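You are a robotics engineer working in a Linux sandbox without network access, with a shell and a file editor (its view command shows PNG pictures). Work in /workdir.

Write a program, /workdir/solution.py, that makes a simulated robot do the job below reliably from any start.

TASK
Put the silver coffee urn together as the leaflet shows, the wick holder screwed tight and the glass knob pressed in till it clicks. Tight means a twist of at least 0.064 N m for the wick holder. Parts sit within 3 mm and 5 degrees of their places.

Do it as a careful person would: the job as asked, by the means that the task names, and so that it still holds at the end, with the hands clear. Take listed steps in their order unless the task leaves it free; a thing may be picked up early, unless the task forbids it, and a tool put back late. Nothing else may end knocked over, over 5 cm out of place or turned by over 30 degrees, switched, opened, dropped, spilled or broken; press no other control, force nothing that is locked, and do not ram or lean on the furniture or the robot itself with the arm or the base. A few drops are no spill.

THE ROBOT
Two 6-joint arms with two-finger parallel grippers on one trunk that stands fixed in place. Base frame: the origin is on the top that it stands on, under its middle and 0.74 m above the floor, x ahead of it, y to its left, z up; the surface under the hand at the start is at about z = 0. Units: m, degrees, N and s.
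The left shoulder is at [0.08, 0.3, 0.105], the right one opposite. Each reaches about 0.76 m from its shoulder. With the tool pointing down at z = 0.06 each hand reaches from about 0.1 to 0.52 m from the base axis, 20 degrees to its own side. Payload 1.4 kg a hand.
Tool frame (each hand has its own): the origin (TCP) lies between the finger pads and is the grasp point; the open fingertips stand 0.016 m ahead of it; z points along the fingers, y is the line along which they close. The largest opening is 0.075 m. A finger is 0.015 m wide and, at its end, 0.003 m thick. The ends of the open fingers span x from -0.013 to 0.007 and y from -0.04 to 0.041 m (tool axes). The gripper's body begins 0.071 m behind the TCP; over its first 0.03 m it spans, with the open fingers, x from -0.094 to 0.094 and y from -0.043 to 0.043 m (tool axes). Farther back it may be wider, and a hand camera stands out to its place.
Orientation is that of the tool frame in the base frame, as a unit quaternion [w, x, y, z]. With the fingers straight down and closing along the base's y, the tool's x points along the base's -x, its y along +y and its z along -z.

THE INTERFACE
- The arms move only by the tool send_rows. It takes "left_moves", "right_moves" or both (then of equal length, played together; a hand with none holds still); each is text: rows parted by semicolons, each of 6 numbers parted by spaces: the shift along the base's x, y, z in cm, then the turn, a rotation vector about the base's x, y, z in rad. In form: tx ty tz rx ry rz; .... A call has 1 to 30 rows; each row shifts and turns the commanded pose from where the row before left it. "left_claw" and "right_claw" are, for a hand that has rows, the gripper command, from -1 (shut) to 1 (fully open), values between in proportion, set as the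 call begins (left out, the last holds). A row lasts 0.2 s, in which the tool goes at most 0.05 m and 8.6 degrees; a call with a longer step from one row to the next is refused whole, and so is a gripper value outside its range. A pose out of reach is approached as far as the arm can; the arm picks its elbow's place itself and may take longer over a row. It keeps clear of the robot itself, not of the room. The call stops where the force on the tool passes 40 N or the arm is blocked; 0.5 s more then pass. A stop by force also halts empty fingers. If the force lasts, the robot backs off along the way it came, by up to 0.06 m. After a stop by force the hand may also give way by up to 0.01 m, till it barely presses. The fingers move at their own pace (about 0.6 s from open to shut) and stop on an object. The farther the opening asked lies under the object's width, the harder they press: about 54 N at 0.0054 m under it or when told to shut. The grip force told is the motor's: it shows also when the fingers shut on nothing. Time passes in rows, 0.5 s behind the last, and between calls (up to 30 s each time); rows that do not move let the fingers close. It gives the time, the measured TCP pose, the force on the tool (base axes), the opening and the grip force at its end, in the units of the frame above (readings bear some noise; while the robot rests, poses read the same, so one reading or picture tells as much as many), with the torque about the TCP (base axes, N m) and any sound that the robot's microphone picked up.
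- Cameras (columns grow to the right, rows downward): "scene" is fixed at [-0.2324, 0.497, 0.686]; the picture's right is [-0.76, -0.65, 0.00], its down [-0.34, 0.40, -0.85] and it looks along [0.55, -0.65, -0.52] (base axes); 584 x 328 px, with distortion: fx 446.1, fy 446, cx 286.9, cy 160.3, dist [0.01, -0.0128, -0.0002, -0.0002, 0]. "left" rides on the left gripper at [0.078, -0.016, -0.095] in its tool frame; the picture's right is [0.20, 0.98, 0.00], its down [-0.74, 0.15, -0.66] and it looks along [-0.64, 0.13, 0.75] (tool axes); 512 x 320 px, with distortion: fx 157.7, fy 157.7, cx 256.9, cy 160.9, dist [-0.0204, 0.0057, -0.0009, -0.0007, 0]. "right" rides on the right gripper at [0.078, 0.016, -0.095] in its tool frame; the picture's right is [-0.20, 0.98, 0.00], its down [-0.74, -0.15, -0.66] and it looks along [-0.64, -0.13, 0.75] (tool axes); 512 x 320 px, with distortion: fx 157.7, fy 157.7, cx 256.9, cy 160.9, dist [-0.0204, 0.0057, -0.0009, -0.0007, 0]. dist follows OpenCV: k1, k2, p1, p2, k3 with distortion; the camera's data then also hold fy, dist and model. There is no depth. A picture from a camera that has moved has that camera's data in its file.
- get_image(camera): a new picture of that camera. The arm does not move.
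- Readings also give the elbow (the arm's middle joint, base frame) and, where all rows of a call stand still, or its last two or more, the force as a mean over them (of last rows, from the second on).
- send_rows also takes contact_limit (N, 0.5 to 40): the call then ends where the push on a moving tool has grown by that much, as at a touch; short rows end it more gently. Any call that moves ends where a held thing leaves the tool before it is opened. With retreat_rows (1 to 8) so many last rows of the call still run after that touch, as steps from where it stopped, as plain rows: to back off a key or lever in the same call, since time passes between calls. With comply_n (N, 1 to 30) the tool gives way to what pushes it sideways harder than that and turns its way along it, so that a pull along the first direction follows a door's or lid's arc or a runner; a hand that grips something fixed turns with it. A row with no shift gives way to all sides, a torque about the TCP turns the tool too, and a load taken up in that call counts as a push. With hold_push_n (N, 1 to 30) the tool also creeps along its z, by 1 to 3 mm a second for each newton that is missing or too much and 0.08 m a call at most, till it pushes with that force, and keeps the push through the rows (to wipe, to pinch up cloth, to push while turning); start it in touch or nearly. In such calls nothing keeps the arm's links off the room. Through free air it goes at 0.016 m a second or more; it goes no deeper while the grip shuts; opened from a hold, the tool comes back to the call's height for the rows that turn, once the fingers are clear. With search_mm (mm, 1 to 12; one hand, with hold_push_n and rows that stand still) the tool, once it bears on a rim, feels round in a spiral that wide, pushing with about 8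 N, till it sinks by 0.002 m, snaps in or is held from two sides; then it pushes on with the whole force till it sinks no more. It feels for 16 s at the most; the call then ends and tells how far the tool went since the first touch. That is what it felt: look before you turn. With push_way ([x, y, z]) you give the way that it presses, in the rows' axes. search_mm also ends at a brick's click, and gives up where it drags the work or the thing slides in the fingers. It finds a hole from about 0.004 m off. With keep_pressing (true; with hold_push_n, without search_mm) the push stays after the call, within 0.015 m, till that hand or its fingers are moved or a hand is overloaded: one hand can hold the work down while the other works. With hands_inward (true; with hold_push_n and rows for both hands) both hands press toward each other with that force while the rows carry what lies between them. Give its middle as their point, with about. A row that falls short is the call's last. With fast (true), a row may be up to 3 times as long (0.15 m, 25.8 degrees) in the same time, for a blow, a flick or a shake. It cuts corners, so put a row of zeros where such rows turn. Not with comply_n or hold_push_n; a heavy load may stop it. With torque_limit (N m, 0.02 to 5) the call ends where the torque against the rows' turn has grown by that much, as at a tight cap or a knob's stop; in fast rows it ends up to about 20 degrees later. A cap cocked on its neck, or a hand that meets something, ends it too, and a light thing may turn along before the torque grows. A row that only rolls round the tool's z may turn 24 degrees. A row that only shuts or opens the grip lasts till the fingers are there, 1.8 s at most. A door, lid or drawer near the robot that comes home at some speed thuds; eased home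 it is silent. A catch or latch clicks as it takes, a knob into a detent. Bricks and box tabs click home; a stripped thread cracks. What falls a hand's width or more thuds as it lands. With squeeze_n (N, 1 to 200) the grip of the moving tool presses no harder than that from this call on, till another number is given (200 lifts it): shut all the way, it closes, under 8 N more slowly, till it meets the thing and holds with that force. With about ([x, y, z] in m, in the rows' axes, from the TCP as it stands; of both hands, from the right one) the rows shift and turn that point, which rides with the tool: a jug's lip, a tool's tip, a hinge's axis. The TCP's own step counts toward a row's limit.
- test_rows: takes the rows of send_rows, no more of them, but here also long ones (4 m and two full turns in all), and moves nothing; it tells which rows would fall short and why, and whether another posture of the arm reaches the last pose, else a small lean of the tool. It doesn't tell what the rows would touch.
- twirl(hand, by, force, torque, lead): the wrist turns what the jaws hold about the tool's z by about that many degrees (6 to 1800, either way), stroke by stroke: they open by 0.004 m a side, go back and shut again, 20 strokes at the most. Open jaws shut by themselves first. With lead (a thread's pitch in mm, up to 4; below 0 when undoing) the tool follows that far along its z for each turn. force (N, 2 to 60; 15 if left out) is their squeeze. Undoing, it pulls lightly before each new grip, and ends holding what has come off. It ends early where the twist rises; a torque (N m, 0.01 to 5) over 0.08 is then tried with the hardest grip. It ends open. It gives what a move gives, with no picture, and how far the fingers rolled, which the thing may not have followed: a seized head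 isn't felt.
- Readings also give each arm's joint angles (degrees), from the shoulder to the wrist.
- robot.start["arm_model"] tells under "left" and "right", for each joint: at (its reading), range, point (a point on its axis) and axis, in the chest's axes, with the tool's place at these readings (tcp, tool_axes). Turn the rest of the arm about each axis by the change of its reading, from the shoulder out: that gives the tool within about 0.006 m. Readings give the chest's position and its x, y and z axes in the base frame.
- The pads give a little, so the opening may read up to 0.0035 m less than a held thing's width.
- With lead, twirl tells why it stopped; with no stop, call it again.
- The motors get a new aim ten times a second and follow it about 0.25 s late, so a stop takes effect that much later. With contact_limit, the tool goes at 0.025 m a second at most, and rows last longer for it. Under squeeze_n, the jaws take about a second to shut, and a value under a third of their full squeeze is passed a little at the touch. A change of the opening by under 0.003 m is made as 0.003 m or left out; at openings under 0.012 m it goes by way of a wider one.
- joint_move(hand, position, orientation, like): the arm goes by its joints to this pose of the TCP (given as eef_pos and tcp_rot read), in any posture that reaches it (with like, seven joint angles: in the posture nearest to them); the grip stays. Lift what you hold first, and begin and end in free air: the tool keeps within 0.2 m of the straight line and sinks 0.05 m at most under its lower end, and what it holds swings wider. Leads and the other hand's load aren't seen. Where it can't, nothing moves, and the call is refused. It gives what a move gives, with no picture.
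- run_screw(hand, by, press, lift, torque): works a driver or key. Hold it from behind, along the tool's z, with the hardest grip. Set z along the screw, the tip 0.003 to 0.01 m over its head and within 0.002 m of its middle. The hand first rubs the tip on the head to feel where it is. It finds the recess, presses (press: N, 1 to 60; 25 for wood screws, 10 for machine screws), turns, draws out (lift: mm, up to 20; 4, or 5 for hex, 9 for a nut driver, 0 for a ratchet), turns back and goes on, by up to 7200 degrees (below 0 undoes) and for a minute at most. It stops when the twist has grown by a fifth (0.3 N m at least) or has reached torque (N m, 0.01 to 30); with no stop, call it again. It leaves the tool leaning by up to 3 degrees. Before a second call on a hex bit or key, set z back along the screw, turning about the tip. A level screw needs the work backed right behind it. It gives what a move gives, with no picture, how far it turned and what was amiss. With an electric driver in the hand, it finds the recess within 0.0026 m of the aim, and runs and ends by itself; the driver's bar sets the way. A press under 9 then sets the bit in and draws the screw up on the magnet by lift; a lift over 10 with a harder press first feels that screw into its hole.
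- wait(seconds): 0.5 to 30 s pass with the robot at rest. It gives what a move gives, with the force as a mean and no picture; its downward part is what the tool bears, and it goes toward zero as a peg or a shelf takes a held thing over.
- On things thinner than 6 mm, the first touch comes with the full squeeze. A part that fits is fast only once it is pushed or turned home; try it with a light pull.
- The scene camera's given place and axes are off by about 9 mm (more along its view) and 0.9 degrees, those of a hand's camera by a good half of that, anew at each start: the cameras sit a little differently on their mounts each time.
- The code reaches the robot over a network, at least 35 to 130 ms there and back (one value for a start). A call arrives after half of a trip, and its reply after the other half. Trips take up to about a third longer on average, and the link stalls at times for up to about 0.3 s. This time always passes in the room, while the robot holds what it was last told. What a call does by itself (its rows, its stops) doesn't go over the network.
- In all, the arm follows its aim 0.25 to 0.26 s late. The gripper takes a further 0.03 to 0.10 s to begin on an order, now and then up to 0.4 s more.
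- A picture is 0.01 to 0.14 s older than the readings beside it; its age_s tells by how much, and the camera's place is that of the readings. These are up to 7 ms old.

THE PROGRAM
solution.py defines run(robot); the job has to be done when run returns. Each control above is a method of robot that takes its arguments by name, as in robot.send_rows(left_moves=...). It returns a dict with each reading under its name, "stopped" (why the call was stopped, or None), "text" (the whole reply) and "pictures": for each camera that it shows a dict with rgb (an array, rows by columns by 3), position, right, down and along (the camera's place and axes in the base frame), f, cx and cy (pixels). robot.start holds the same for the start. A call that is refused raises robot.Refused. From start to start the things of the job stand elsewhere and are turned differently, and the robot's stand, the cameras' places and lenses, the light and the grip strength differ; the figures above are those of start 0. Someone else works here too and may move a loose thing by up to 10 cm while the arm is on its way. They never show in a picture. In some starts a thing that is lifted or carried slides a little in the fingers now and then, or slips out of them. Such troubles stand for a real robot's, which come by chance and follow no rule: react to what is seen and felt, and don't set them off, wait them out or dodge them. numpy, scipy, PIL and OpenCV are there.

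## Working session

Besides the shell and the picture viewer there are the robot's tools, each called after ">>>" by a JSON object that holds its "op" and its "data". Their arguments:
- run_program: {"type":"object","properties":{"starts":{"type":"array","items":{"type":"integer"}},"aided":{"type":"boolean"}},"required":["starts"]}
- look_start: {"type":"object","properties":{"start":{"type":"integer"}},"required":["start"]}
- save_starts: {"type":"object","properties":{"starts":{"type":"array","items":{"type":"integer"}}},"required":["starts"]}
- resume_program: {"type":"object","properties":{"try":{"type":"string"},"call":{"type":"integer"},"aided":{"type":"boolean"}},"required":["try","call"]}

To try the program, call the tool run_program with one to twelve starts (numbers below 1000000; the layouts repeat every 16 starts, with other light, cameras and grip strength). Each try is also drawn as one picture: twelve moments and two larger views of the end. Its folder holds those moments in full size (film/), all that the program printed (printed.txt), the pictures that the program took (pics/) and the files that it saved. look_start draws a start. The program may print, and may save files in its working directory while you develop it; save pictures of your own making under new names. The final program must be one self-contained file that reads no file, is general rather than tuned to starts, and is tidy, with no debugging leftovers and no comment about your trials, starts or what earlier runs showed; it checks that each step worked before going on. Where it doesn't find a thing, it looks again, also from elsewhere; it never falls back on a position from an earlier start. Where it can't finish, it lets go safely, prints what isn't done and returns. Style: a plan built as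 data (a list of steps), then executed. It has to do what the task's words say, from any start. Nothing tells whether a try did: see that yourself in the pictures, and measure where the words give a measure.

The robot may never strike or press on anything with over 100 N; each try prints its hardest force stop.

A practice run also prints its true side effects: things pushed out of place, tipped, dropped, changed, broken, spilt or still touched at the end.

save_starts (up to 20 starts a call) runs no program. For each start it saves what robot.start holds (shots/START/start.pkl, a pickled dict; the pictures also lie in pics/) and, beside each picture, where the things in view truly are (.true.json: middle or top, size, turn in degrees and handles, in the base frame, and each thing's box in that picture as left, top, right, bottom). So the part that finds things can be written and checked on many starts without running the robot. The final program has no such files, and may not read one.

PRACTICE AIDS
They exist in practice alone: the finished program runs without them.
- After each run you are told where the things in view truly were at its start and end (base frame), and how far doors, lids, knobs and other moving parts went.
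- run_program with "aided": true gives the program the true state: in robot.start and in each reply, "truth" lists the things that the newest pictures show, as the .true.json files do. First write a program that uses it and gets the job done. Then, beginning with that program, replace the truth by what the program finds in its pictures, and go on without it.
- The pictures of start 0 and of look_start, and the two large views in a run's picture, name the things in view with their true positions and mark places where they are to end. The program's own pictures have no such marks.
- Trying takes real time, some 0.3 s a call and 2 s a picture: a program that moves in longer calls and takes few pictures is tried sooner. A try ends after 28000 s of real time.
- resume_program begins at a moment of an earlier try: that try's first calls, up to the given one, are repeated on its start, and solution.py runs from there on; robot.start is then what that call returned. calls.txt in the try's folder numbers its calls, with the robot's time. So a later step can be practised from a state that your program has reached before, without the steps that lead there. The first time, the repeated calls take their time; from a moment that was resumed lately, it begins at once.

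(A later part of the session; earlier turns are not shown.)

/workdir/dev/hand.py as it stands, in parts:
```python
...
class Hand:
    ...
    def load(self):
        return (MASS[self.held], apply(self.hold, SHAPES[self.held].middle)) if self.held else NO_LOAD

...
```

>>> {"op": "run_program", "data": {"starts": [200,201,202,203,204,205,206,207,208,209]}}

```text
start 200: the program ran to its end; ended at 866 s after 823 calls; force stops 0; side effects: none; picture: runs/034_start200/film.png
truly, at the start (base frame, m): urn plinth middle [0.219, 0.085, 0.007], turned -142.0 degrees; spirit burner middle [0.258, 0.241, 0.023], turned 94.0 degrees; urn stand middle [0.192, 0.4, 0.037], turned 76.0 degrees; urn pot middle [0.353, 0.338, 0.052], turned -179.0 degrees; pump stem middle [0.203, -0.233, 0.053], turned 83.0 degrees; coffee basket middle [0.204, -0.064, 0.024], turned 106.0 degrees; spreader plate middle [0.367, -0.226, 0.015], turned 81.0 degrees; urn lid middle [0.329, -0.073, 0.025], turned -117.0 degrees; wick holder middle [0.367, 0.213, 0.019], turned -74.0 degrees; glass knob middle [0.239, -0.145, 0.022], turned -32.0 degrees; pot board middle [0.298, 0.316, 0.004], turned -89.0 degrees; folded t-shirt middle [0.565, -0.36, 0.031], turned 91.0 degrees; folded t-shirt middle [0.555, -0.364, 0.01], turned 89.0 degrees; basket board middle [0.305, -0.145, 0.004], turned -90.0 degrees; sailboat t-shirt middle [0.296, -0.497, 0.032], its own corners (two of the hem, then the upper outer ends) [[0.3, -0.576, 0.001], [0.292, -0.504, 0.001], [0.394, -0.448, 0.001], [0.219, -0.552, 0.001]], the middle of its top edge [0.318, -0.413, 0.005], 21% lying open; napkin holder middle [0.558, 0.47, 0.011], turned -90.0 degrees
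truly, at the end (base frame, m): urn plinth middle [0.219, 0.085, 0.007], turned -142.0 degrees; spirit burner middle [0.219, 0.084, 0.023], turned -7.0 degrees; urn stand middle [0.219, 0.085, 0.039], turned -38.0 degrees; urn pot middle [0.228, 0.098, 0.107], turned 146.0 degrees; pump stem middle [0.219, 0.084, 0.112], turned 156.0 degrees; spreader plate middle [0.219, 0.085, 0.148], turned 124.0 degrees; urn lid middle [0.219, 0.085, 0.162], turned -86.0 degrees; glass knob middle [0.219, 0.085, 0.186], turned -8.0 degrees; pot board middle [0.298, 0.316, 0.004], turned -89.0 degrees; sailboat t-shirt middle [0.296, -0.497, 0.032], its own corners (two of the hem, then the upper outer ends) [[0.3, -0.576, 0.001], [0.292, -0.504, 0.001], [0.394, -0.448, 0.001], [0.219, -0.552, 0.001]], the middle of its top edge [0.318, -0.413, 0.005], 21% lying open; basket board middle [0.305, -0.145, 0.004], turned -90.0 degrees; red napkin middle [0.315, 0.664, 0.022], its own corners [[0.302, 0.645, 0.001], [0.382, 0.598, 0.009], [0.361, 0.674, 0.041], [0.213, 0.762, 0.001]], 22% lying open; folded t-shirt middle [0.565, -0.36, 0.031], turned 91.0 degrees; folded t-shirt middle [0.555, -0.364, 0.01], turned 89.0 degrees; napkin holder middle [0.558, 0.47, 0.011], turned -90.0 degrees; gallery rail middle [0.57, 0.63, 0.021], turned 0.0 degrees
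the wick holder is tight: 0.14 N m after 800 degrees
the knob has clicked in at about 19 N
the urn is put together

start 201: the program ran to its end; ended at 903 s after 876 calls; force stops 0; side effects: none; picture: runs/034_start201/film.png
truly, at the start (base frame, m): urn plinth middle [0.221, 0.087, 0.007], turned 144.0 degrees; spirit burner middle [0.248, 0.282, 0.023], turned -19.0 degrees; urn stand middle [0.19, 0.433, 0.036], turned -34.0 degrees; urn pot middle [0.36, 0.336, 0.052], turned -180.0 degrees; pump stem middle [0.328, -0.176, 0.053], turned 2.0 degrees; coffee basket middle [0.194, -0.06, 0.023], turned -46.0 degrees; spreader plate middle [0.337, -0.255, 0.015], turned -39.0 degrees; urn lid middle [0.355, -0.085, 0.025], turned -90.0 degrees; wick holder middle [0.306, 0.206, 0.019], turned 91.0 degrees; glass knob middle [0.258, -0.262, 0.022], turned -178.0 degrees; pot board middle [0.305, 0.315, 0.004], turned -90.0 degrees; folded t-shirt middle [0.565, -0.36, 0.031], turned 91.0 degrees; folded t-shirt middle [0.555, -0.364, 0.01], turned 89.0 degrees; basket board middle [0.305, -0.145, 0.004], turned -90.0 degrees; sailboat t-shirt middle [0.296, -0.497, 0.032], its own corners (two of the hem, then the upper outer ends) [[0.3, -0.576, 0.001], [0.292, -0.504, 0.001], [0.394, -0.448, 0.001], [0.219, -0.552, 0.001]], the middle of its top edge [0.318, -0.413, 0.005], 21% lying open; napkin holder middle [0.558, 0.47, 0.011], turned -90.0 degrees
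truly, at the end (base frame, m): urn plinth middle [0.221, 0.087, 0.007], turned 144.0 degrees; spirit burner middle [0.22, 0.087, 0.023], turned -37.0 degrees; urn stand middle [0.222, 0.087, 0.039], turned -149.0 degrees; urn pot middle [0.237, 0.094, 0.107], turned 117.0 degrees; pump stem middle [0.223, 0.087, 0.112], turned 49.0 degrees; urn lid middle [0.222, 0.087, 0.162], turned -58.0 degrees; glass knob middle [0.222, 0.087, 0.186], turned -100.0 degrees; pot board middle [0.305, 0.315, 0.004], turned -90.0 degrees; sailboat t-shirt middle [0.296, -0.497, 0.032], its own corners (two of the hem, then the upper outer ends) [[0.3, -0.576, 0.001], [0.292, -0.504, 0.001], [0.394, -0.448, 0.001], [0.219, -0.552, 0.001]], the middle of its top edge [0.318, -0.413, 0.005], 21% lying open; basket board middle [0.305, -0.145, 0.004], turned -90.0 degrees; red napkin middle [0.315, 0.664, 0.022], its own corners [[0.302, 0.645, 0.001], [0.382, 0.598, 0.009], [0.361, 0.674, 0.041], [0.213, 0.762, 0.001]], 22% lying open; folded t-shirt middle [0.565, -0.36, 0.031], turned 91.0 degrees; folded t-shirt middle [0.555, -0.364, 0.01], turned 89.0 degrees; napkin holder middle [0.558, 0.47, 0.011], turned -90.0 degrees; gallery rail middle [0.57, 0.63, 0.021], turned 0.0 degrees
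the wick holder is tight: 0.14 N m after 780 degrees
the knob has clicked in at about 16 N
the urn is put together

start 202: the program ran to its end; ended at 912 s after 781 calls; force stops 0; side effects: none; picture: runs/034_start202/film.png
truly, at the start (base frame, m): urn plinth middle [0.224, -0.343, 0.007], turned 86.0 degrees; spirit burner middle [0.204, -0.154, 0.023], turned -139.0 degrees; urn stand middle [0.22, -0.048, 0.039], turned -83.0 degrees; urn pot middle [0.329, -0.07, 0.052], turned -173.0 degrees; pump stem middle [0.371, -0.654, 0.053], turned 105.0 degrees; coffee basket middle [0.23, -0.479, 0.024], turned 5.0 degrees; spreader plate middle [0.245, -0.567, 0.015], turned -90.0 degrees; urn lid middle [0.346, -0.489, 0.025], turned 115.0 degrees; wick holder middle [0.332, -0.164, 0.019], turned 79.0 degrees; glass knob middle [0.241, -0.645, 0.022], turned -98.0 degrees; red napkin middle [0.315, 0.264, 0.022], its own corners [[0.302, 0.245, 0.001], [0.382, 0.198, 0.009], [0.361, 0.274, 0.041], [0.213, 0.362, 0.001]], 22% lying open; gallery rail middle [0.57, 0.316, 0.021], turned 0.0 degrees; gallery rail middle [0.57, 0.273, 0.021], turned 0.0 degrees; gallery rail middle [0.57, 0.359, 0.021], turned 0.0 degrees; gallery rail middle [0.57, 0.23, 0.021], turned 0.0 degrees; basket board middle [0.305, -0.545, 0.004], turned -90.0 degrees
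truly, at the end (base frame, m): urn plinth middle [0.225, -0.343, 0.007], turned 86.0 degrees; urn stand middle [0.225, -0.343, 0.039], turned -159.0 degrees; urn pot middle [0.241, -0.339, 0.107], turned 105.0 degrees; urn lid middle [0.226, -0.343, 0.162], turned 113.0 degrees; glass knob middle [0.226, -0.343, 0.186], turned -53.0 degrees; red napkin middle [0.315, 0.264, 0.022], its own corners [[0.302, 0.245, 0.001], [0.382, 0.198, 0.009], [0.361, 0.274, 0.041], [0.213, 0.362, 0.001]], 22% lying open; basket board middle [0.305, -0.545, 0.004], turned -90.0 degrees; gallery rail middle [0.57, 0.359, 0.021], turned 0.0 degrees; gallery rail middle [0.57, 0.316, 0.021], turned 0.0 degrees; gallery rail middle [0.57, 0.273, 0.021], turned 0.0 degrees; gallery rail middle [0.57, 0.23, 0.021], turned 0.0 degrees; urn leaflet middle [0.57, -0.313, 0.133], turned -81.0 degrees; pot board middle [0.277, -0.099, 0.004], turned -83.0 degrees
the wick holder is tight: 0.14 N m after 780 degrees
the knob has clicked in at about 19 N
the urn is put together

start 203: the program ran to its end; ended at 940 s after 877 calls; force stops 0; side effects: none; picture: runs/034_start203/film.png
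truly, at the start (base frame, m): urn plinth middle [0.222, 0.019, 0.007], turned -90.0 degrees; spirit burner middle [0.208, 0.195, 0.023], turned -38.0 degrees; urn stand middle [0.194, 0.369, 0.036], turned 174.0 degrees; urn pot middle [0.36, 0.286, 0.052], turned -180.0 degrees; pump stem middle [0.381, -0.276, 0.053], turned 85.0 degrees; coffee basket middle [0.252, -0.134, 0.024], turned -136.0 degrees; spreader plate middle [0.216, -0.24, 0.015], turned 85.0 degrees; urn lid middle [0.355, -0.135, 0.025], turned -90.0 degrees; wick holder middle [0.29, 0.153, 0.019], turned -126.0 degrees; glass knob middle [0.323, -0.259, 0.022], turned -62.0 degrees; pot board middle [0.305, 0.265, 0.004], turned -90.0 degrees; basket board middle [0.305, -0.195, 0.004], turned -90.0 degrees; folded t-shirt middle [0.565, -0.41, 0.031], turned 91.0 degrees; folded t-shirt middle [0.555, -0.414, 0.01], turned 89.0 degrees; napkin holder middle [0.558, 0.42, 0.011], turned -90.0 degrees; sailboat t-shirt middle [0.296, -0.547, 0.032], its own corners (two of the hem, then the upper outer ends) [[0.3, -0.626, 0.001], [0.292, -0.554, 0.001], [0.394, -0.498, 0.001], [0.219, -0.602, 0.001]], the middle of its top edge [0.318, -0.463, 0.005], 21% lying open
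truly, at the end (base frame, m): urn plinth middle [0.222, 0.019, 0.007], turned -90.0 degrees; urn stand middle [0.221, 0.018, 0.039], turned 47.0 degrees; urn pot middle [0.233, 0.03, 0.107], turned 134.0 degrees; pump stem middle [0.221, 0.018, 0.112], turned 141.0 degrees; coffee basket middle [0.222, 0.018, 0.125], turned -116.0 degrees; spreader plate middle [0.222, 0.018, 0.148], turned 153.0 degrees; urn lid middle [0.221, 0.019, 0.162], turned -54.0 degrees; glass knob middle [0.221, 0.019, 0.186], turned -8.0 degrees; pot board middle [0.305, 0.265, 0.004], turned -90.0 degrees; sailboat t-shirt middle [0.296, -0.547, 0.032], its own corners (two of the hem, then the upper outer ends) [[0.3, -0.626, 0.001], [0.292, -0.554, 0.001], [0.394, -0.498, 0.001], [0.219, -0.602, 0.001]], the middle of its top edge [0.318, -0.463, 0.005], 21% lying open; basket board middle [0.305, -0.195, 0.004], turned -90.0 degrees; red napkin middle [0.315, 0.614, 0.022], its own corners [[0.302, 0.595, 0.001], [0.382, 0.548, 0.009], [0.361, 0.624, 0.041], [0.213, 0.712, 0.001]], 22% lying open; folded t-shirt middle [0.565, -0.41, 0.031], turned 91.0 degrees; napkin holder middle [0.558, 0.42, 0.011], turned -90.0 degrees; folded t-shirt middle [0.555, -0.414, 0.01], turned 89.0 degrees; gallery rail middle [0.57, 0.58, 0.021], turned 0.0 degrees
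the wick holder is tight: 0.17 N m after 780 degrees
the knob has clicked in at about 16 N
the urn is put together

start 204: the program ran to its end; ended at 1019 s after 960 calls; force stops 0; side effects: none; picture: runs/034_start204/film.png
truly, at the start (base frame, m): urn plinth middle [0.232, 0.083, 0.007], turned -75.0 degrees; spirit burner middle [0.221, 0.216, 0.023], turned -171.0 degrees; urn stand middle [0.214, 0.387, 0.039], turned -77.0 degrees; urn pot middle [0.325, 0.375, 0.052], turned -167.0 degrees; pump stem middle [0.37, -0.23, 0.053], turned -90.0 degrees; coffee basket middle [0.245, -0.07, 0.024], turned -90.0 degrees; spreader plate middle [0.196, -0.174, 0.014], turned -172.0 degrees; urn lid middle [0.349, -0.13, 0.025], turned -180.0 degrees; wick holder middle [0.288, 0.233, 0.019], turned 113.0 degrees; glass knob middle [0.127, -0.226, 0.014], turned -125.0 degrees; pot board middle [0.276, 0.341, 0.004], turned -77.0 degrees; folded t-shirt middle [0.565, -0.36, 0.031], turned 91.0 degrees; folded t-shirt middle [0.555, -0.364, 0.01], turned 89.0 degrees; basket board middle [0.305, -0.145, 0.004], turned -90.0 degrees; sailboat t-shirt middle [0.296, -0.497, 0.032], its own corners (two of the hem, then the upper outer ends) [[0.3, -0.576, 0.001], [0.292, -0.504, 0.001], [0.394, -0.448, 0.001], [0.219, -0.552, 0.001]], the middle of its top edge [0.318, -0.413, 0.005], 21% lying open; napkin holder middle [0.558, 0.47, 0.011], turned -90.0 degrees
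truly, at the end (base frame, m): urn plinth middle [0.232, 0.083, 0.007], turned -75.0 degrees; spirit burner middle [0.231, 0.083, 0.023], turned 114.0 degrees; urn stand middle [0.232, 0.084, 0.039], turned -148.0 degrees; urn pot middle [0.246, 0.092, 0.107], turned 120.0 degrees; pump stem middle [0.232, 0.084, 0.112], turned -38.0 degrees; coffee basket middle [0.233, 0.085, 0.125], turned -81.0 degrees; spreader plate middle [0.232, 0.085, 0.148], turned 120.0 degrees; urn lid middle [0.231, 0.084, 0.162], turned -154.0 degrees; wick holder middle [0.231, 0.083, 0.04], turned 7.0 degrees; glass knob middle [0.231, 0.084, 0.186], turned 49.0 degrees; pot board middle [0.276, 0.341, 0.004], turned -77.0 degrees; sailboat t-shirt middle [0.296, -0.497, 0.032], its own corners (two of the hem, then the upper outer ends) [[0.3, -0.576, 0.001], [0.292, -0.504, 0.001], [0.394, -0.448, 0.001], [0.219, -0.552, 0.001]], the middle of its top edge [0.318, -0.413, 0.005], 21% lying open; basket board middle [0.305, -0.145, 0.004], turned -90.0 degrees; red napkin middle [0.315, 0.664, 0.022], its own corners [[0.302, 0.645, 0.001], [0.382, 0.598, 0.009], [0.361, 0.674, 0.041], [0.213, 0.762, 0.001]], 22% lying open; folded t-shirt middle [0.565, -0.36, 0.031], turned 91.0 degrees; folded t-shirt middle [0.555, -0.364, 0.01], turned 89.0 degrees
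the wick holder is tight: 0.17 N m after 800 degrees
place the lid: the lid is not where it was
the knob has clicked in at about 16 N
the urn is put together

start 205: the program ran to its end; ended at 1148 s after 1180 calls; force stops 0; side effects: none; picture: runs/034_start205/film.png
truly, at the start (base frame, m): urn plinth middle [0.268, 0.09, 0.007], turned -8.0 degrees; spirit burner middle [0.152, 0.23, 0.023], turned 65.0 degrees; urn stand middle [0.205, 0.373, 0.039], turned -90.0 degrees; urn pot middle [0.31, 0.336, 0.052], turned -180.0 degrees; pump stem middle [0.167, -0.126, 0.053], turned -9.0 degrees; coffee basket middle [0.162, -0.051, 0.024], turned -63.0 degrees; spreader plate middle [0.144, -0.22, 0.014], turned -10.0 degrees; urn lid middle [0.276, -0.147, 0.025], turned 95.0 degrees; wick holder middle [0.298, 0.243, 0.019], turned -64.0 degrees; glass knob middle [0.272, -0.23, 0.022], turned -38.0 degrees; folded t-shirt middle [0.515, -0.36, 0.031], turned 91.0 degrees; folded t-shirt middle [0.505, -0.364, 0.01], turned 89.0 degrees; pot board middle [0.255, 0.315, 0.004], turned -90.0 degrees; napkin holder middle [0.508, 0.47, 0.011], turned -90.0 degrees; basket board middle [0.251, -0.154, 0.004], turned -88.0 degrees; sailboat t-shirt middle [0.246, -0.497, 0.032], its own corners (two of the hem, then the upper outer ends) [[0.25, -0.576, 0.001], [0.242, -0.504, 0.001], [0.344, -0.448, 0.001], [0.169, -0.552, 0.001]], the middle of its top edge [0.268, -0.413, 0.005], 21% lying open
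truly, at the end (base frame, m): urn plinth middle [0.268, 0.09, 0.007], turned -8.0 degrees; spirit burner middle [0.268, 0.091, 0.023], turned -47.0 degrees; urn stand middle [0.269, 0.09, 0.039], turned -142.0 degrees; urn pot middle [0.283, 0.098, 0.107], turned 124.0 degrees; urn lid middle [0.269, 0.09, 0.162], turned 118.0 degrees; glass knob middle [0.269, 0.09, 0.186], turned 135.0 degrees; pot board middle [0.255, 0.315, 0.004], turned -90.0 degrees; sailboat t-shirt middle [0.246, -0.497, 0.032], its own corners (two of the hem, then the upper outer ends) [[0.25, -0.576, 0.001], [0.242, -0.504, 0.001], [0.344, -0.448, 0.001], [0.169, -0.552, 0.001]], the middle of its top edge [0.268, -0.413, 0.005], 21% lying open; basket board middle [0.251, -0.154, 0.004], turned -88.0 degrees; folded t-shirt middle [0.515, -0.36, 0.031], turned 91.0 degrees; folded t-shirt middle [0.505, -0.364, 0.01], turned 89.0 degrees; napkin holder middle [0.508, 0.47, 0.011], turned -90.0 degrees; red napkin middle [0.265, 0.664, 0.022], its own corners [[0.252, 0.645, 0.001], [0.332, 0.598, 0.009], [0.311, 0.674, 0.041], [0.163, 0.762, 0.001]], 22% lying open; gallery rail middle [0.52, 0.63, 0.021], turned 0.0 degrees; gallery rail middle [0.52, 0.673, 0.021], turned 0.0 degrees
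the wick holder is tight: 0.17 N m after 860 degrees
place the knob: the knob is not where it was
the knob has clicked in at about 16 N
the urn is put together

start 206: the program ran to its end; ended at 852 s after 729 calls; force stops 0; side effects: none; picture: runs/034_start206/film.png
truly, at the start (base frame, m): urn plinth middle [0.267, 0.103, 0.007], turned -91.0 degrees; spirit burner middle [0.198, 0.213, 0.023], turned 25.0 degrees; urn stand middle [0.197, 0.36, 0.039], turned 96.0 degrees; urn pot middle [0.353, 0.341, 0.052], turned 179.0 degrees; coffee basket middle [0.188, -0.042, 0.022], turned 8.0 degrees; spreader plate middle [0.245, -0.167, 0.015], turned -90.0 degrees; urn lid middle [0.334, -0.059, 0.025], turned 162.0 degrees; wick holder middle [0.337, 0.209, 0.019], turned 138.0 degrees; glass knob middle [0.309, -0.165, 0.022], turned -51.0 degrees; pot board middle [0.297, 0.321, 0.004], turned -91.0 degrees; folded t-shirt middle [0.565, -0.36, 0.031], turned 91.0 degrees; folded t-shirt middle [0.555, -0.364, 0.01], turned 89.0 degrees; basket board middle [0.305, -0.145, 0.004], turned -90.0 degrees; sailboat t-shirt middle [0.296, -0.497, 0.032], its own corners (two of the hem, then the upper outer ends) [[0.3, -0.576, 0.001], [0.292, -0.504, 0.001], [0.394, -0.448, 0.001], [0.219, -0.552, 0.001]], the middle of its top edge [0.318, -0.413, 0.005], 21% lying open; urn leaflet middle [0.565, 0.102, 0.133], turned -85.0 degrees; napkin holder middle [0.558, 0.47, 0.011], turned -90.0 degrees
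truly, at the end (base frame, m): urn plinth middle [0.267, 0.103, 0.007], turned -91.0 degrees; spirit burner middle [0.267, 0.102, 0.023], turned -41.0 degrees; urn stand middle [0.266, 0.102, 0.039], turned 15.0 degrees; urn pot middle [0.283, 0.106, 0.107], turned 104.0 degrees; coffee basket middle [0.268, 0.101, 0.125], turned 2.0 degrees; spreader plate middle [0.267, 0.101, 0.148], turned -55.0 degrees; urn lid middle [0.266, 0.102, 0.162], turned -178.0 degrees; glass knob middle [0.266, 0.102, 0.186], turned -16.0 degrees; pot board middle [0.297, 0.321, 0.004], turned -91.0 degrees; sailboat t-shirt middle [0.296, -0.497, 0.032], its own corners (two of the hem, then the upper outer ends) [[0.3, -0.576, 0.001], [0.292, -0.504, 0.001], [0.394, -0.448, 0.001], [0.219, -0.552, 0.001]], the middle of its top edge [0.318, -0.413, 0.005], 21% lying open; basket board middle [0.305, -0.145, 0.004], turned -90.0 degrees; folded t-shirt middle [0.565, -0.36, 0.031], turned 91.0 degrees; red napkin middle [0.315, 0.664, 0.022], its own corners [[0.302, 0.645, 0.001], [0.382, 0.598, 0.009], [0.361, 0.674, 0.041], [0.213, 0.762, 0.001]], 22% lying open; folded t-shirt middle [0.555, -0.364, 0.01], turned 89.0 degrees; napkin holder middle [0.558, 0.47, 0.011], turned -90.0 degrees; urn leaflet middle [0.565, 0.102, 0.133], turned -85.0 degrees
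the wick holder is tight: 0.17 N m after 780 degrees
the knob has clicked in at about 16 N
the urn is put together

start 207: the program ran to its end; ended at 987 s after 888 calls; force stops 0; side effects: none; picture: runs/034_start207/film.png
truly, at the start (base frame, m): urn plinth middle [0.272, 0.085, 0.007], turned -176.0 degrees; spirit burner middle [0.219, 0.216, 0.023], turned 100.0 degrees; urn stand middle [0.233, 0.364, 0.039], turned -93.0 degrees; urn pot middle [0.335, 0.321, 0.052], turned 177.0 degrees; pump stem middle [0.301, -0.232, 0.053], turned -90.0 degrees; coffee basket middle [0.234, -0.088, 0.024], turned -81.0 degrees; spreader plate middle [0.214, -0.231, 0.015], turned -21.0 degrees; urn lid middle [0.355, -0.085, 0.025], turned -90.0 degrees; wick holder middle [0.322, 0.233, 0.019], turned 17.0 degrees; glass knob middle [0.4, -0.172, 0.022], turned 142.0 degrees; pot board middle [0.279, 0.303, 0.004], turned -93.0 degrees; folded t-shirt middle [0.565, -0.36, 0.031], turned 91.0 degrees; folded t-shirt middle [0.555, -0.364, 0.01], turned 89.0 degrees; basket board middle [0.305, -0.145, 0.004], turned -90.0 degrees; sailboat t-shirt middle [0.296, -0.497, 0.032], its own corners (two of the hem, then the upper outer ends) [[0.3, -0.576, 0.001], [0.292, -0.504, 0.001], [0.394, -0.448, 0.001], [0.219, -0.552, 0.001]], the middle of its top edge [0.318, -0.413, 0.005], 21% lying open; napkin holder middle [0.558, 0.47, 0.011], turned -90.0 degrees
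truly, at the end (base frame, m): urn plinth middle [0.272, 0.085, 0.007], turned -176.0 degrees; spirit burner middle [0.272, 0.084, 0.023], turned 46.0 degrees; urn stand middle [0.273, 0.085, 0.039], turned -138.0 degrees; urn pot middle [0.286, 0.095, 0.107], turned 129.0 degrees; pump stem middle [0.274, 0.085, 0.112], turned -42.0 degrees; coffee basket middle [0.274, 0.085, 0.125], turned -68.0 degrees; spreader plate middle [0.274, 0.085, 0.148], turned -23.0 degrees; urn lid middle [0.273, 0.086, 0.162], turned -74.0 degrees; glass knob middle [0.273, 0.086, 0.186], turned -179.0 degrees; pot board middle [0.279, 0.303, 0.004], turned -93.0 degrees; sailboat t-shirt middle [0.296, -0.497, 0.032], its own corners (two of the hem, then the upper outer ends) [[0.3, -0.576, 0.001], [0.292, -0.504, 0.001], [0.394, -0.448, 0.001], [0.219, -0.552, 0.001]], the middle of its top edge [0.318, -0.413, 0.005], 21% lying open; basket board middle [0.305, -0.145, 0.004], turned -90.0 degrees; red napkin middle [0.315, 0.664, 0.022], its own corners [[0.302, 0.645, 0.001], [0.382, 0.598, 0.009], [0.361, 0.674, 0.041], [0.213, 0.762, 0.001]], 22% lying open; folded t-shirt middle [0.565, -0.36, 0.031], turned 91.0 degrees; folded t-shirt middle [0.555, -0.364, 0.01], turned 89.0 degrees; napkin holder middle [0.558, 0.47, 0.011], turned -90.0 degrees
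the wick holder is tight: 0.20 N m after 800 degrees
place the lid: the right arm has stopped: stopped in row 3 (right hand): the held thing left the tool; the commanded pose is now the measured one
the knob has clicked in at about 16 N
the urn is put together

start 208: the program ran to its end; ended at 937 s after 930 calls; force stops 0; side effects: none; picture: runs/034_start208/film.png
truly, at the start (base frame, m): urn plinth middle [0.275, -0.305, 0.007], turned -84.0 degrees; spirit burner middle [0.354, -0.181, 0.023], turned 178.0 degrees; urn stand middle [0.229, -0.038, 0.039], turned -82.0 degrees; urn pot middle [0.338, -0.06, 0.052], turned -172.0 degrees; pump stem middle [0.317, -0.656, 0.053], turned 57.0 degrees; coffee basket middle [0.206, -0.429, 0.024], turned -108.0 degrees; spreader plate middle [0.196, -0.568, 0.014], turned -47.0 degrees; urn lid middle [0.355, -0.485, 0.025], turned -90.0 degrees; wick holder middle [0.286, -0.202, 0.019], turned -72.0 degrees; glass knob middle [0.291, -0.571, 0.022], turned 28.0 degrees; red napkin middle [0.315, 0.264, 0.022], its own corners [[0.302, 0.245, 0.001], [0.382, 0.198, 0.009], [0.361, 0.274, 0.041], [0.213, 0.362, 0.001]], 22% lying open; gallery rail middle [0.57, 0.316, 0.021], turned 0.0 degrees; gallery rail middle [0.57, 0.273, 0.021], turned 0.0 degrees; gallery rail middle [0.57, 0.359, 0.021], turned 0.0 degrees; gallery rail middle [0.57, 0.23, 0.021], turned 0.0 degrees; basket board middle [0.305, -0.545, 0.004], turned -90.0 degrees
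truly, at the end (base frame, m): urn plinth middle [0.276, -0.305, 0.007], turned -84.0 degrees; spirit burner middle [0.276, -0.306, 0.023], turned 104.0 degrees; urn stand middle [0.277, -0.305, 0.039], turned -151.0 degrees; urn pot middle [0.292, -0.297, 0.107], turned 116.0 degrees; urn lid middle [0.278, -0.304, 0.162], turned -62.0 degrees; wick holder middle [0.276, -0.306, 0.04], turned 150.0 degrees; glass knob middle [0.278, -0.304, 0.186], turned 74.0 degrees; red napkin middle [0.315, 0.264, 0.022], its own corners [[0.302, 0.245, 0.001], [0.382, 0.198, 0.009], [0.361, 0.274, 0.041], [0.213, 0.362, 0.001]], 22% lying open; basket board middle [0.305, -0.545, 0.004], turned -90.0 degrees; gallery rail middle [0.57, 0.359, 0.021], turned 0.0 degrees; gallery rail middle [0.57, 0.316, 0.021], turned 0.0 degrees; gallery rail middle [0.57, 0.273, 0.021], turned 0.0 degrees; gallery rail middle [0.57, 0.23, 0.021], turned 0.0 degrees; urn leaflet middle [0.582, -0.316, 0.133], turned -91.0 degrees; pot board middle [0.286, -0.088, 0.004], turned -82.0 degrees; napkin holder middle [0.558, 0.07, 0.011], turned -90.0 degrees
the wick holder is tight: 0.14 N m after 860 degrees
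the knob has clicked in at about 19 N
the urn is put together

start 209: the program ran to its end; ended at 1204 s after 1074 calls; force stops 0; side effects: none; picture: runs/034_start209/film.png
truly, at the start (base frame, m): urn plinth middle [0.328, 0.085, 0.007], turned 3.0 degrees; spirit burner middle [0.228, 0.255, 0.023], turned 95.0 degrees; urn stand middle [0.193, 0.436, 0.036], turned -33.0 degrees; urn pot middle [0.36, 0.336, 0.052], turned -180.0 degrees; pump stem middle [0.395, -0.173, 0.053], turned -54.0 degrees; coffee basket middle [0.258, -0.053, 0.024], turned -157.0 degrees; spreader plate middle [0.296, -0.251, 0.015], turned -16.0 degrees; urn lid middle [0.355, -0.085, 0.025], turned -90.0 degrees; wick holder middle [0.384, 0.244, 0.019], turned -62.0 degrees; glass knob middle [0.203, -0.239, 0.022], turned 139.0 degrees; pot board middle [0.305, 0.315, 0.004], turned -90.0 degrees; folded t-shirt middle [0.565, -0.36, 0.031], turned 91.0 degrees; folded t-shirt middle [0.555, -0.364, 0.01], turned 89.0 degrees; basket board middle [0.305, -0.145, 0.004], turned -90.0 degrees; sailboat t-shirt middle [0.296, -0.497, 0.032], its own corners (two of the hem, then the upper outer ends) [[0.3, -0.576, 0.001], [0.292, -0.504, 0.001], [0.394, -0.448, 0.001], [0.219, -0.552, 0.001]], the middle of its top edge [0.318, -0.413, 0.005], 21% lying open; napkin holder middle [0.558, 0.47, 0.011], turned -90.0 degrees
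truly, at the end (base frame, m): urn plinth middle [0.328, 0.085, 0.007], turned 3.0 degrees; spirit burner middle [0.328, 0.085, 0.023], turned 40.0 degrees; urn stand middle [0.329, 0.085, 0.039], turned -124.0 degrees; urn pot middle [0.339, 0.098, 0.107], turned 143.0 degrees; pump stem middle [0.329, 0.086, 0.112], turned -6.0 degrees; coffee basket middle [0.33, 0.086, 0.125], turned -152.0 degrees; spreader plate middle [0.33, 0.086, 0.148], turned 18.0 degrees; urn lid middle [0.329, 0.086, 0.162], turned -70.0 degrees; glass knob middle [0.329, 0.086, 0.186], turned 121.0 degrees; pot board middle [0.305, 0.315, 0.004], turned -90.0 degrees; sailboat t-shirt middle [0.296, -0.497, 0.032], its own corners (two of the hem, then the upper outer ends) [[0.3, -0.576, 0.001], [0.292, -0.504, 0.001], [0.394, -0.448, 0.001], [0.219, -0.552, 0.001]], the middle of its top edge [0.318, -0.413, 0.005], 21% lying open; basket board middle [0.305, -0.145, 0.004], turned -90.0 degrees; red napkin middle [0.315, 0.664, 0.022], its own corners [[0.302, 0.645, 0.001], [0.382, 0.598, 0.009], [0.361, 0.674, 0.041], [0.213, 0.762, 0.001]], 22% lying open; folded t-shirt middle [0.565, -0.36, 0.031], turned 91.0 degrees; folded t-shirt middle [0.555, -0.364, 0.01], turned 89.0 degrees; napkin holder middle [0.558, 0.47, 0.011], turned -90.0 degrees
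the wick holder is tight: 0.14 N m after 800 degrees
the knob has clicked in at about 16 N
the urn is put together
```

```bash
cd /workdir; cmp solution.py final_v1.py && echo same
ls runs/034_start200 runs/034_start200/film; python3 -c "
from PIL import Image; import glob
print([(f.split('/')[-1],Image.open(f).size) for f in sorted(glob.glob('runs/034_start200/film/*.png'))], Image.open('runs/034_start200/film.png').size)"; tail -3 runs/034_start200/calls.txt | cut -c1-200
```

```text
same
runs/034_start200:
calls.txt
film
film.png
pics
printed.txt
solution.py

runs/034_start200/film:
00_0s.png
01_24s.png
02_58s.png
03_108s.png
04_152s.png
05_195s.png
06_287s.png
07_359s.png
08_496s.png
09_614s.png
10_798s.png
11_866s.png
[('00_0s.png', (640, 400)), ('01_24s.png', (640, 400)), ('02_58s.png', (640, 400)), ('03_108s.png', (640, 400)), ('04_152s.png', (640, 400)), ('05_195s.png', (640, 400)), ('06_287s.png', (640, 400)), ('07_359s.png', (640, 400)), ('08_496s.png', (640, 400)), ('09_614s.png', (640, 400)), ('10_798s.png', (640, 400)), ('11_866s.png', (640, 400))] (1280, 1000)
821 860.5 s get_image
822 860.8 s test_rows
823 866.1 s send_rows
```

View /workdir/runs/034_start207/film.png

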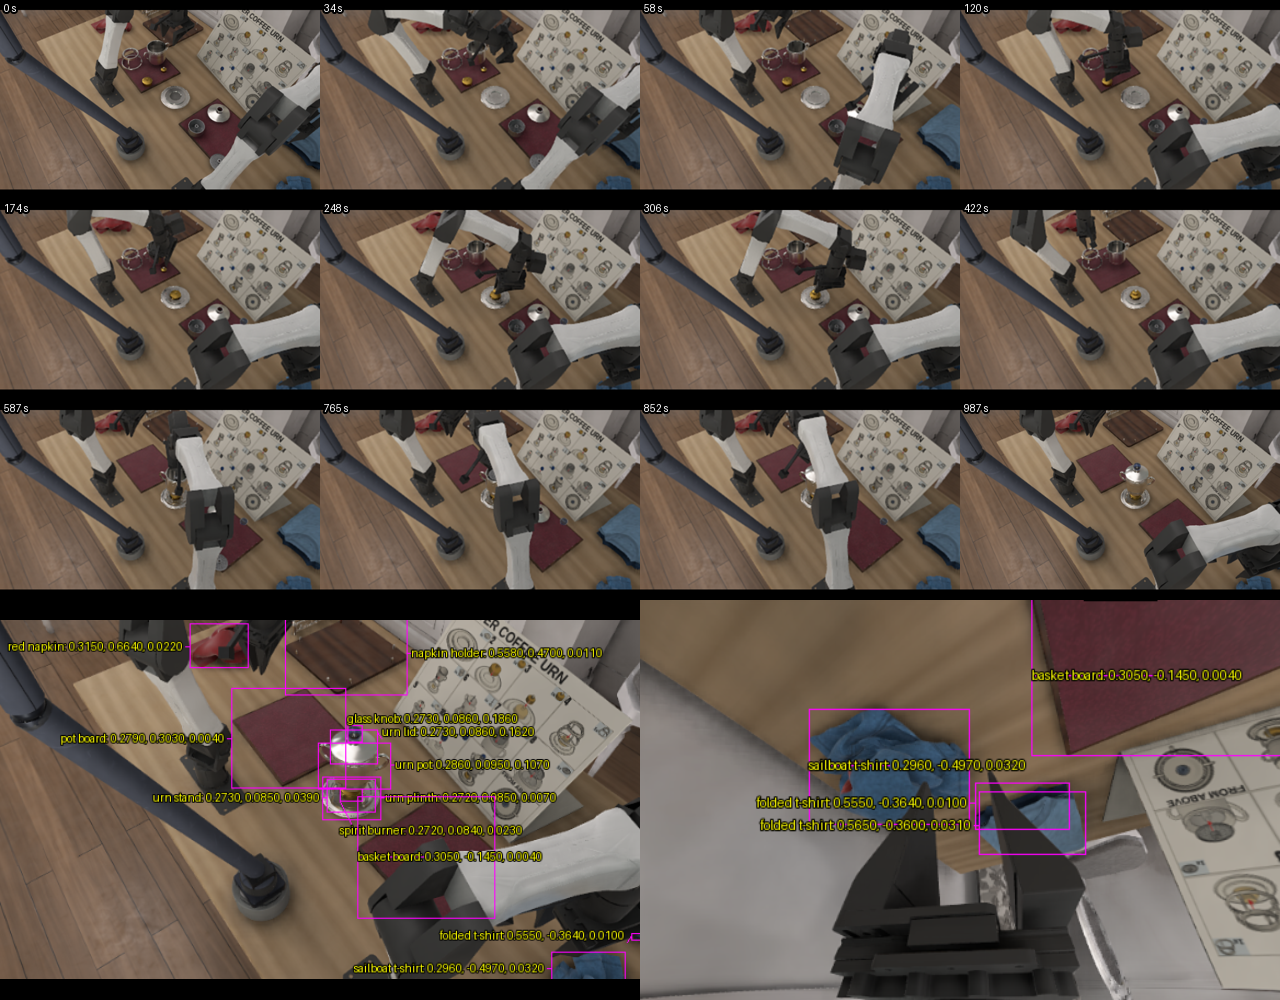

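```bash
cd /workdir; python3 - <<'E'
import glob,cv2,numpy as np
ims=[]
for r in sorted(glob.glob('runs/034_*')):
    im=cv2.imread(sorted(glob.glob(r+'/film/11_*'))[0]); im=cv2.resize(im,(480,300),interpolation=cv2.INTER_AREA); cv2.putText(im,r[-3:],(5,25),0,.8,(0,255,255),2); ims.append(im)
ims+=[0*ims[0]]*2
cv2.imwrite('v/a.png',np.vstack([np.hstack(ims[k:k+3]) for k in range(0,12,3)]))
E
cat > /tmp/t.py <<'E'
import pickle,glob,numpy as np
np.set_printoptions(precision=2,suppress=True)
N=['spirit burner','urn stand','pump stem','coffee basket','spreader plate','urn lid','glass knob']; Z=[.023,.039,.112,.125,.148,.162,.186]
D={n:[] for n in N}
for r in sorted(glob.glob('runs/02[5-7]_*')+glob.glob('runs/03[01]_*')):
    ck=sorted(glob.glob(r+'/ck_*.pkl'),key=lambda f:int(f.split('_')[-1][:-4]))
    if not ck: continue
    try: T=pickle.load(open(ck[-1],'rb'))['truth']
    except Exception as e: continue
    if 'urn plinth' not in T: continue
    p=np.array(T['urn plinth']['centre'])
    for n,z in zip(N,Z):
        if n in T and abs(T[n]['centre'][2]-z)<.0015:
            d=(np.array(T[n]['centre'])-p)[:2]*1000
            if np.linalg.norm(d)<8: D[n].append(np.r_[d,T[n]['tilt']])
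for n,L in D.items():
    L=np.array(L); r=np.linalg.norm(L[:,:2],axis=1); print(n,len(L),'mean',L[:,:2].mean(0),'sd',L[:,:2].std(0),'worst',np.sort(r)[-6:],'tilt',L[:,2].max())
E
python3 /tmp/t.py
```

```text
spirit burner 45 mean [-0.22 -0.31] sd [0.59 0.46] worst [1.   1.   1.   1.   1.41 1.41] tilt 0.0
urn stand 44 mean [-0.25 -0.16] sd [0.74 0.56] worst [1.41 1.41 1.41 1.41 2.   2.24] tilt 0.0
pump stem 41 mean [ 0.39 -0.27] sd [0.91 0.83] worst [2.   2.   2.24 2.24 2.24 3.  ] tilt 0.0
coffee basket 41 mean [ 0.68 -0.07] sd [0.95 0.78] worst [2.   2.24 2.24 2.24 2.24 3.  ] tilt 0.0
spreader plate 40 mean [0.53 0.03] sd [0.97 0.72] worst [2.   2.   2.24 2.24 2.24 3.  ] tilt 0.0
urn lid 41 mean [-0.2  -0.05] sd [1.04 0.94] worst [2.   2.   2.24 2.83 2.83 3.61] tilt 0.0
glass knob 39 mean [-0.23  0.03] sd [1.05 0.89] worst [1.41 2.   2.24 2.83 2.83 3.61] tilt 0.0
```

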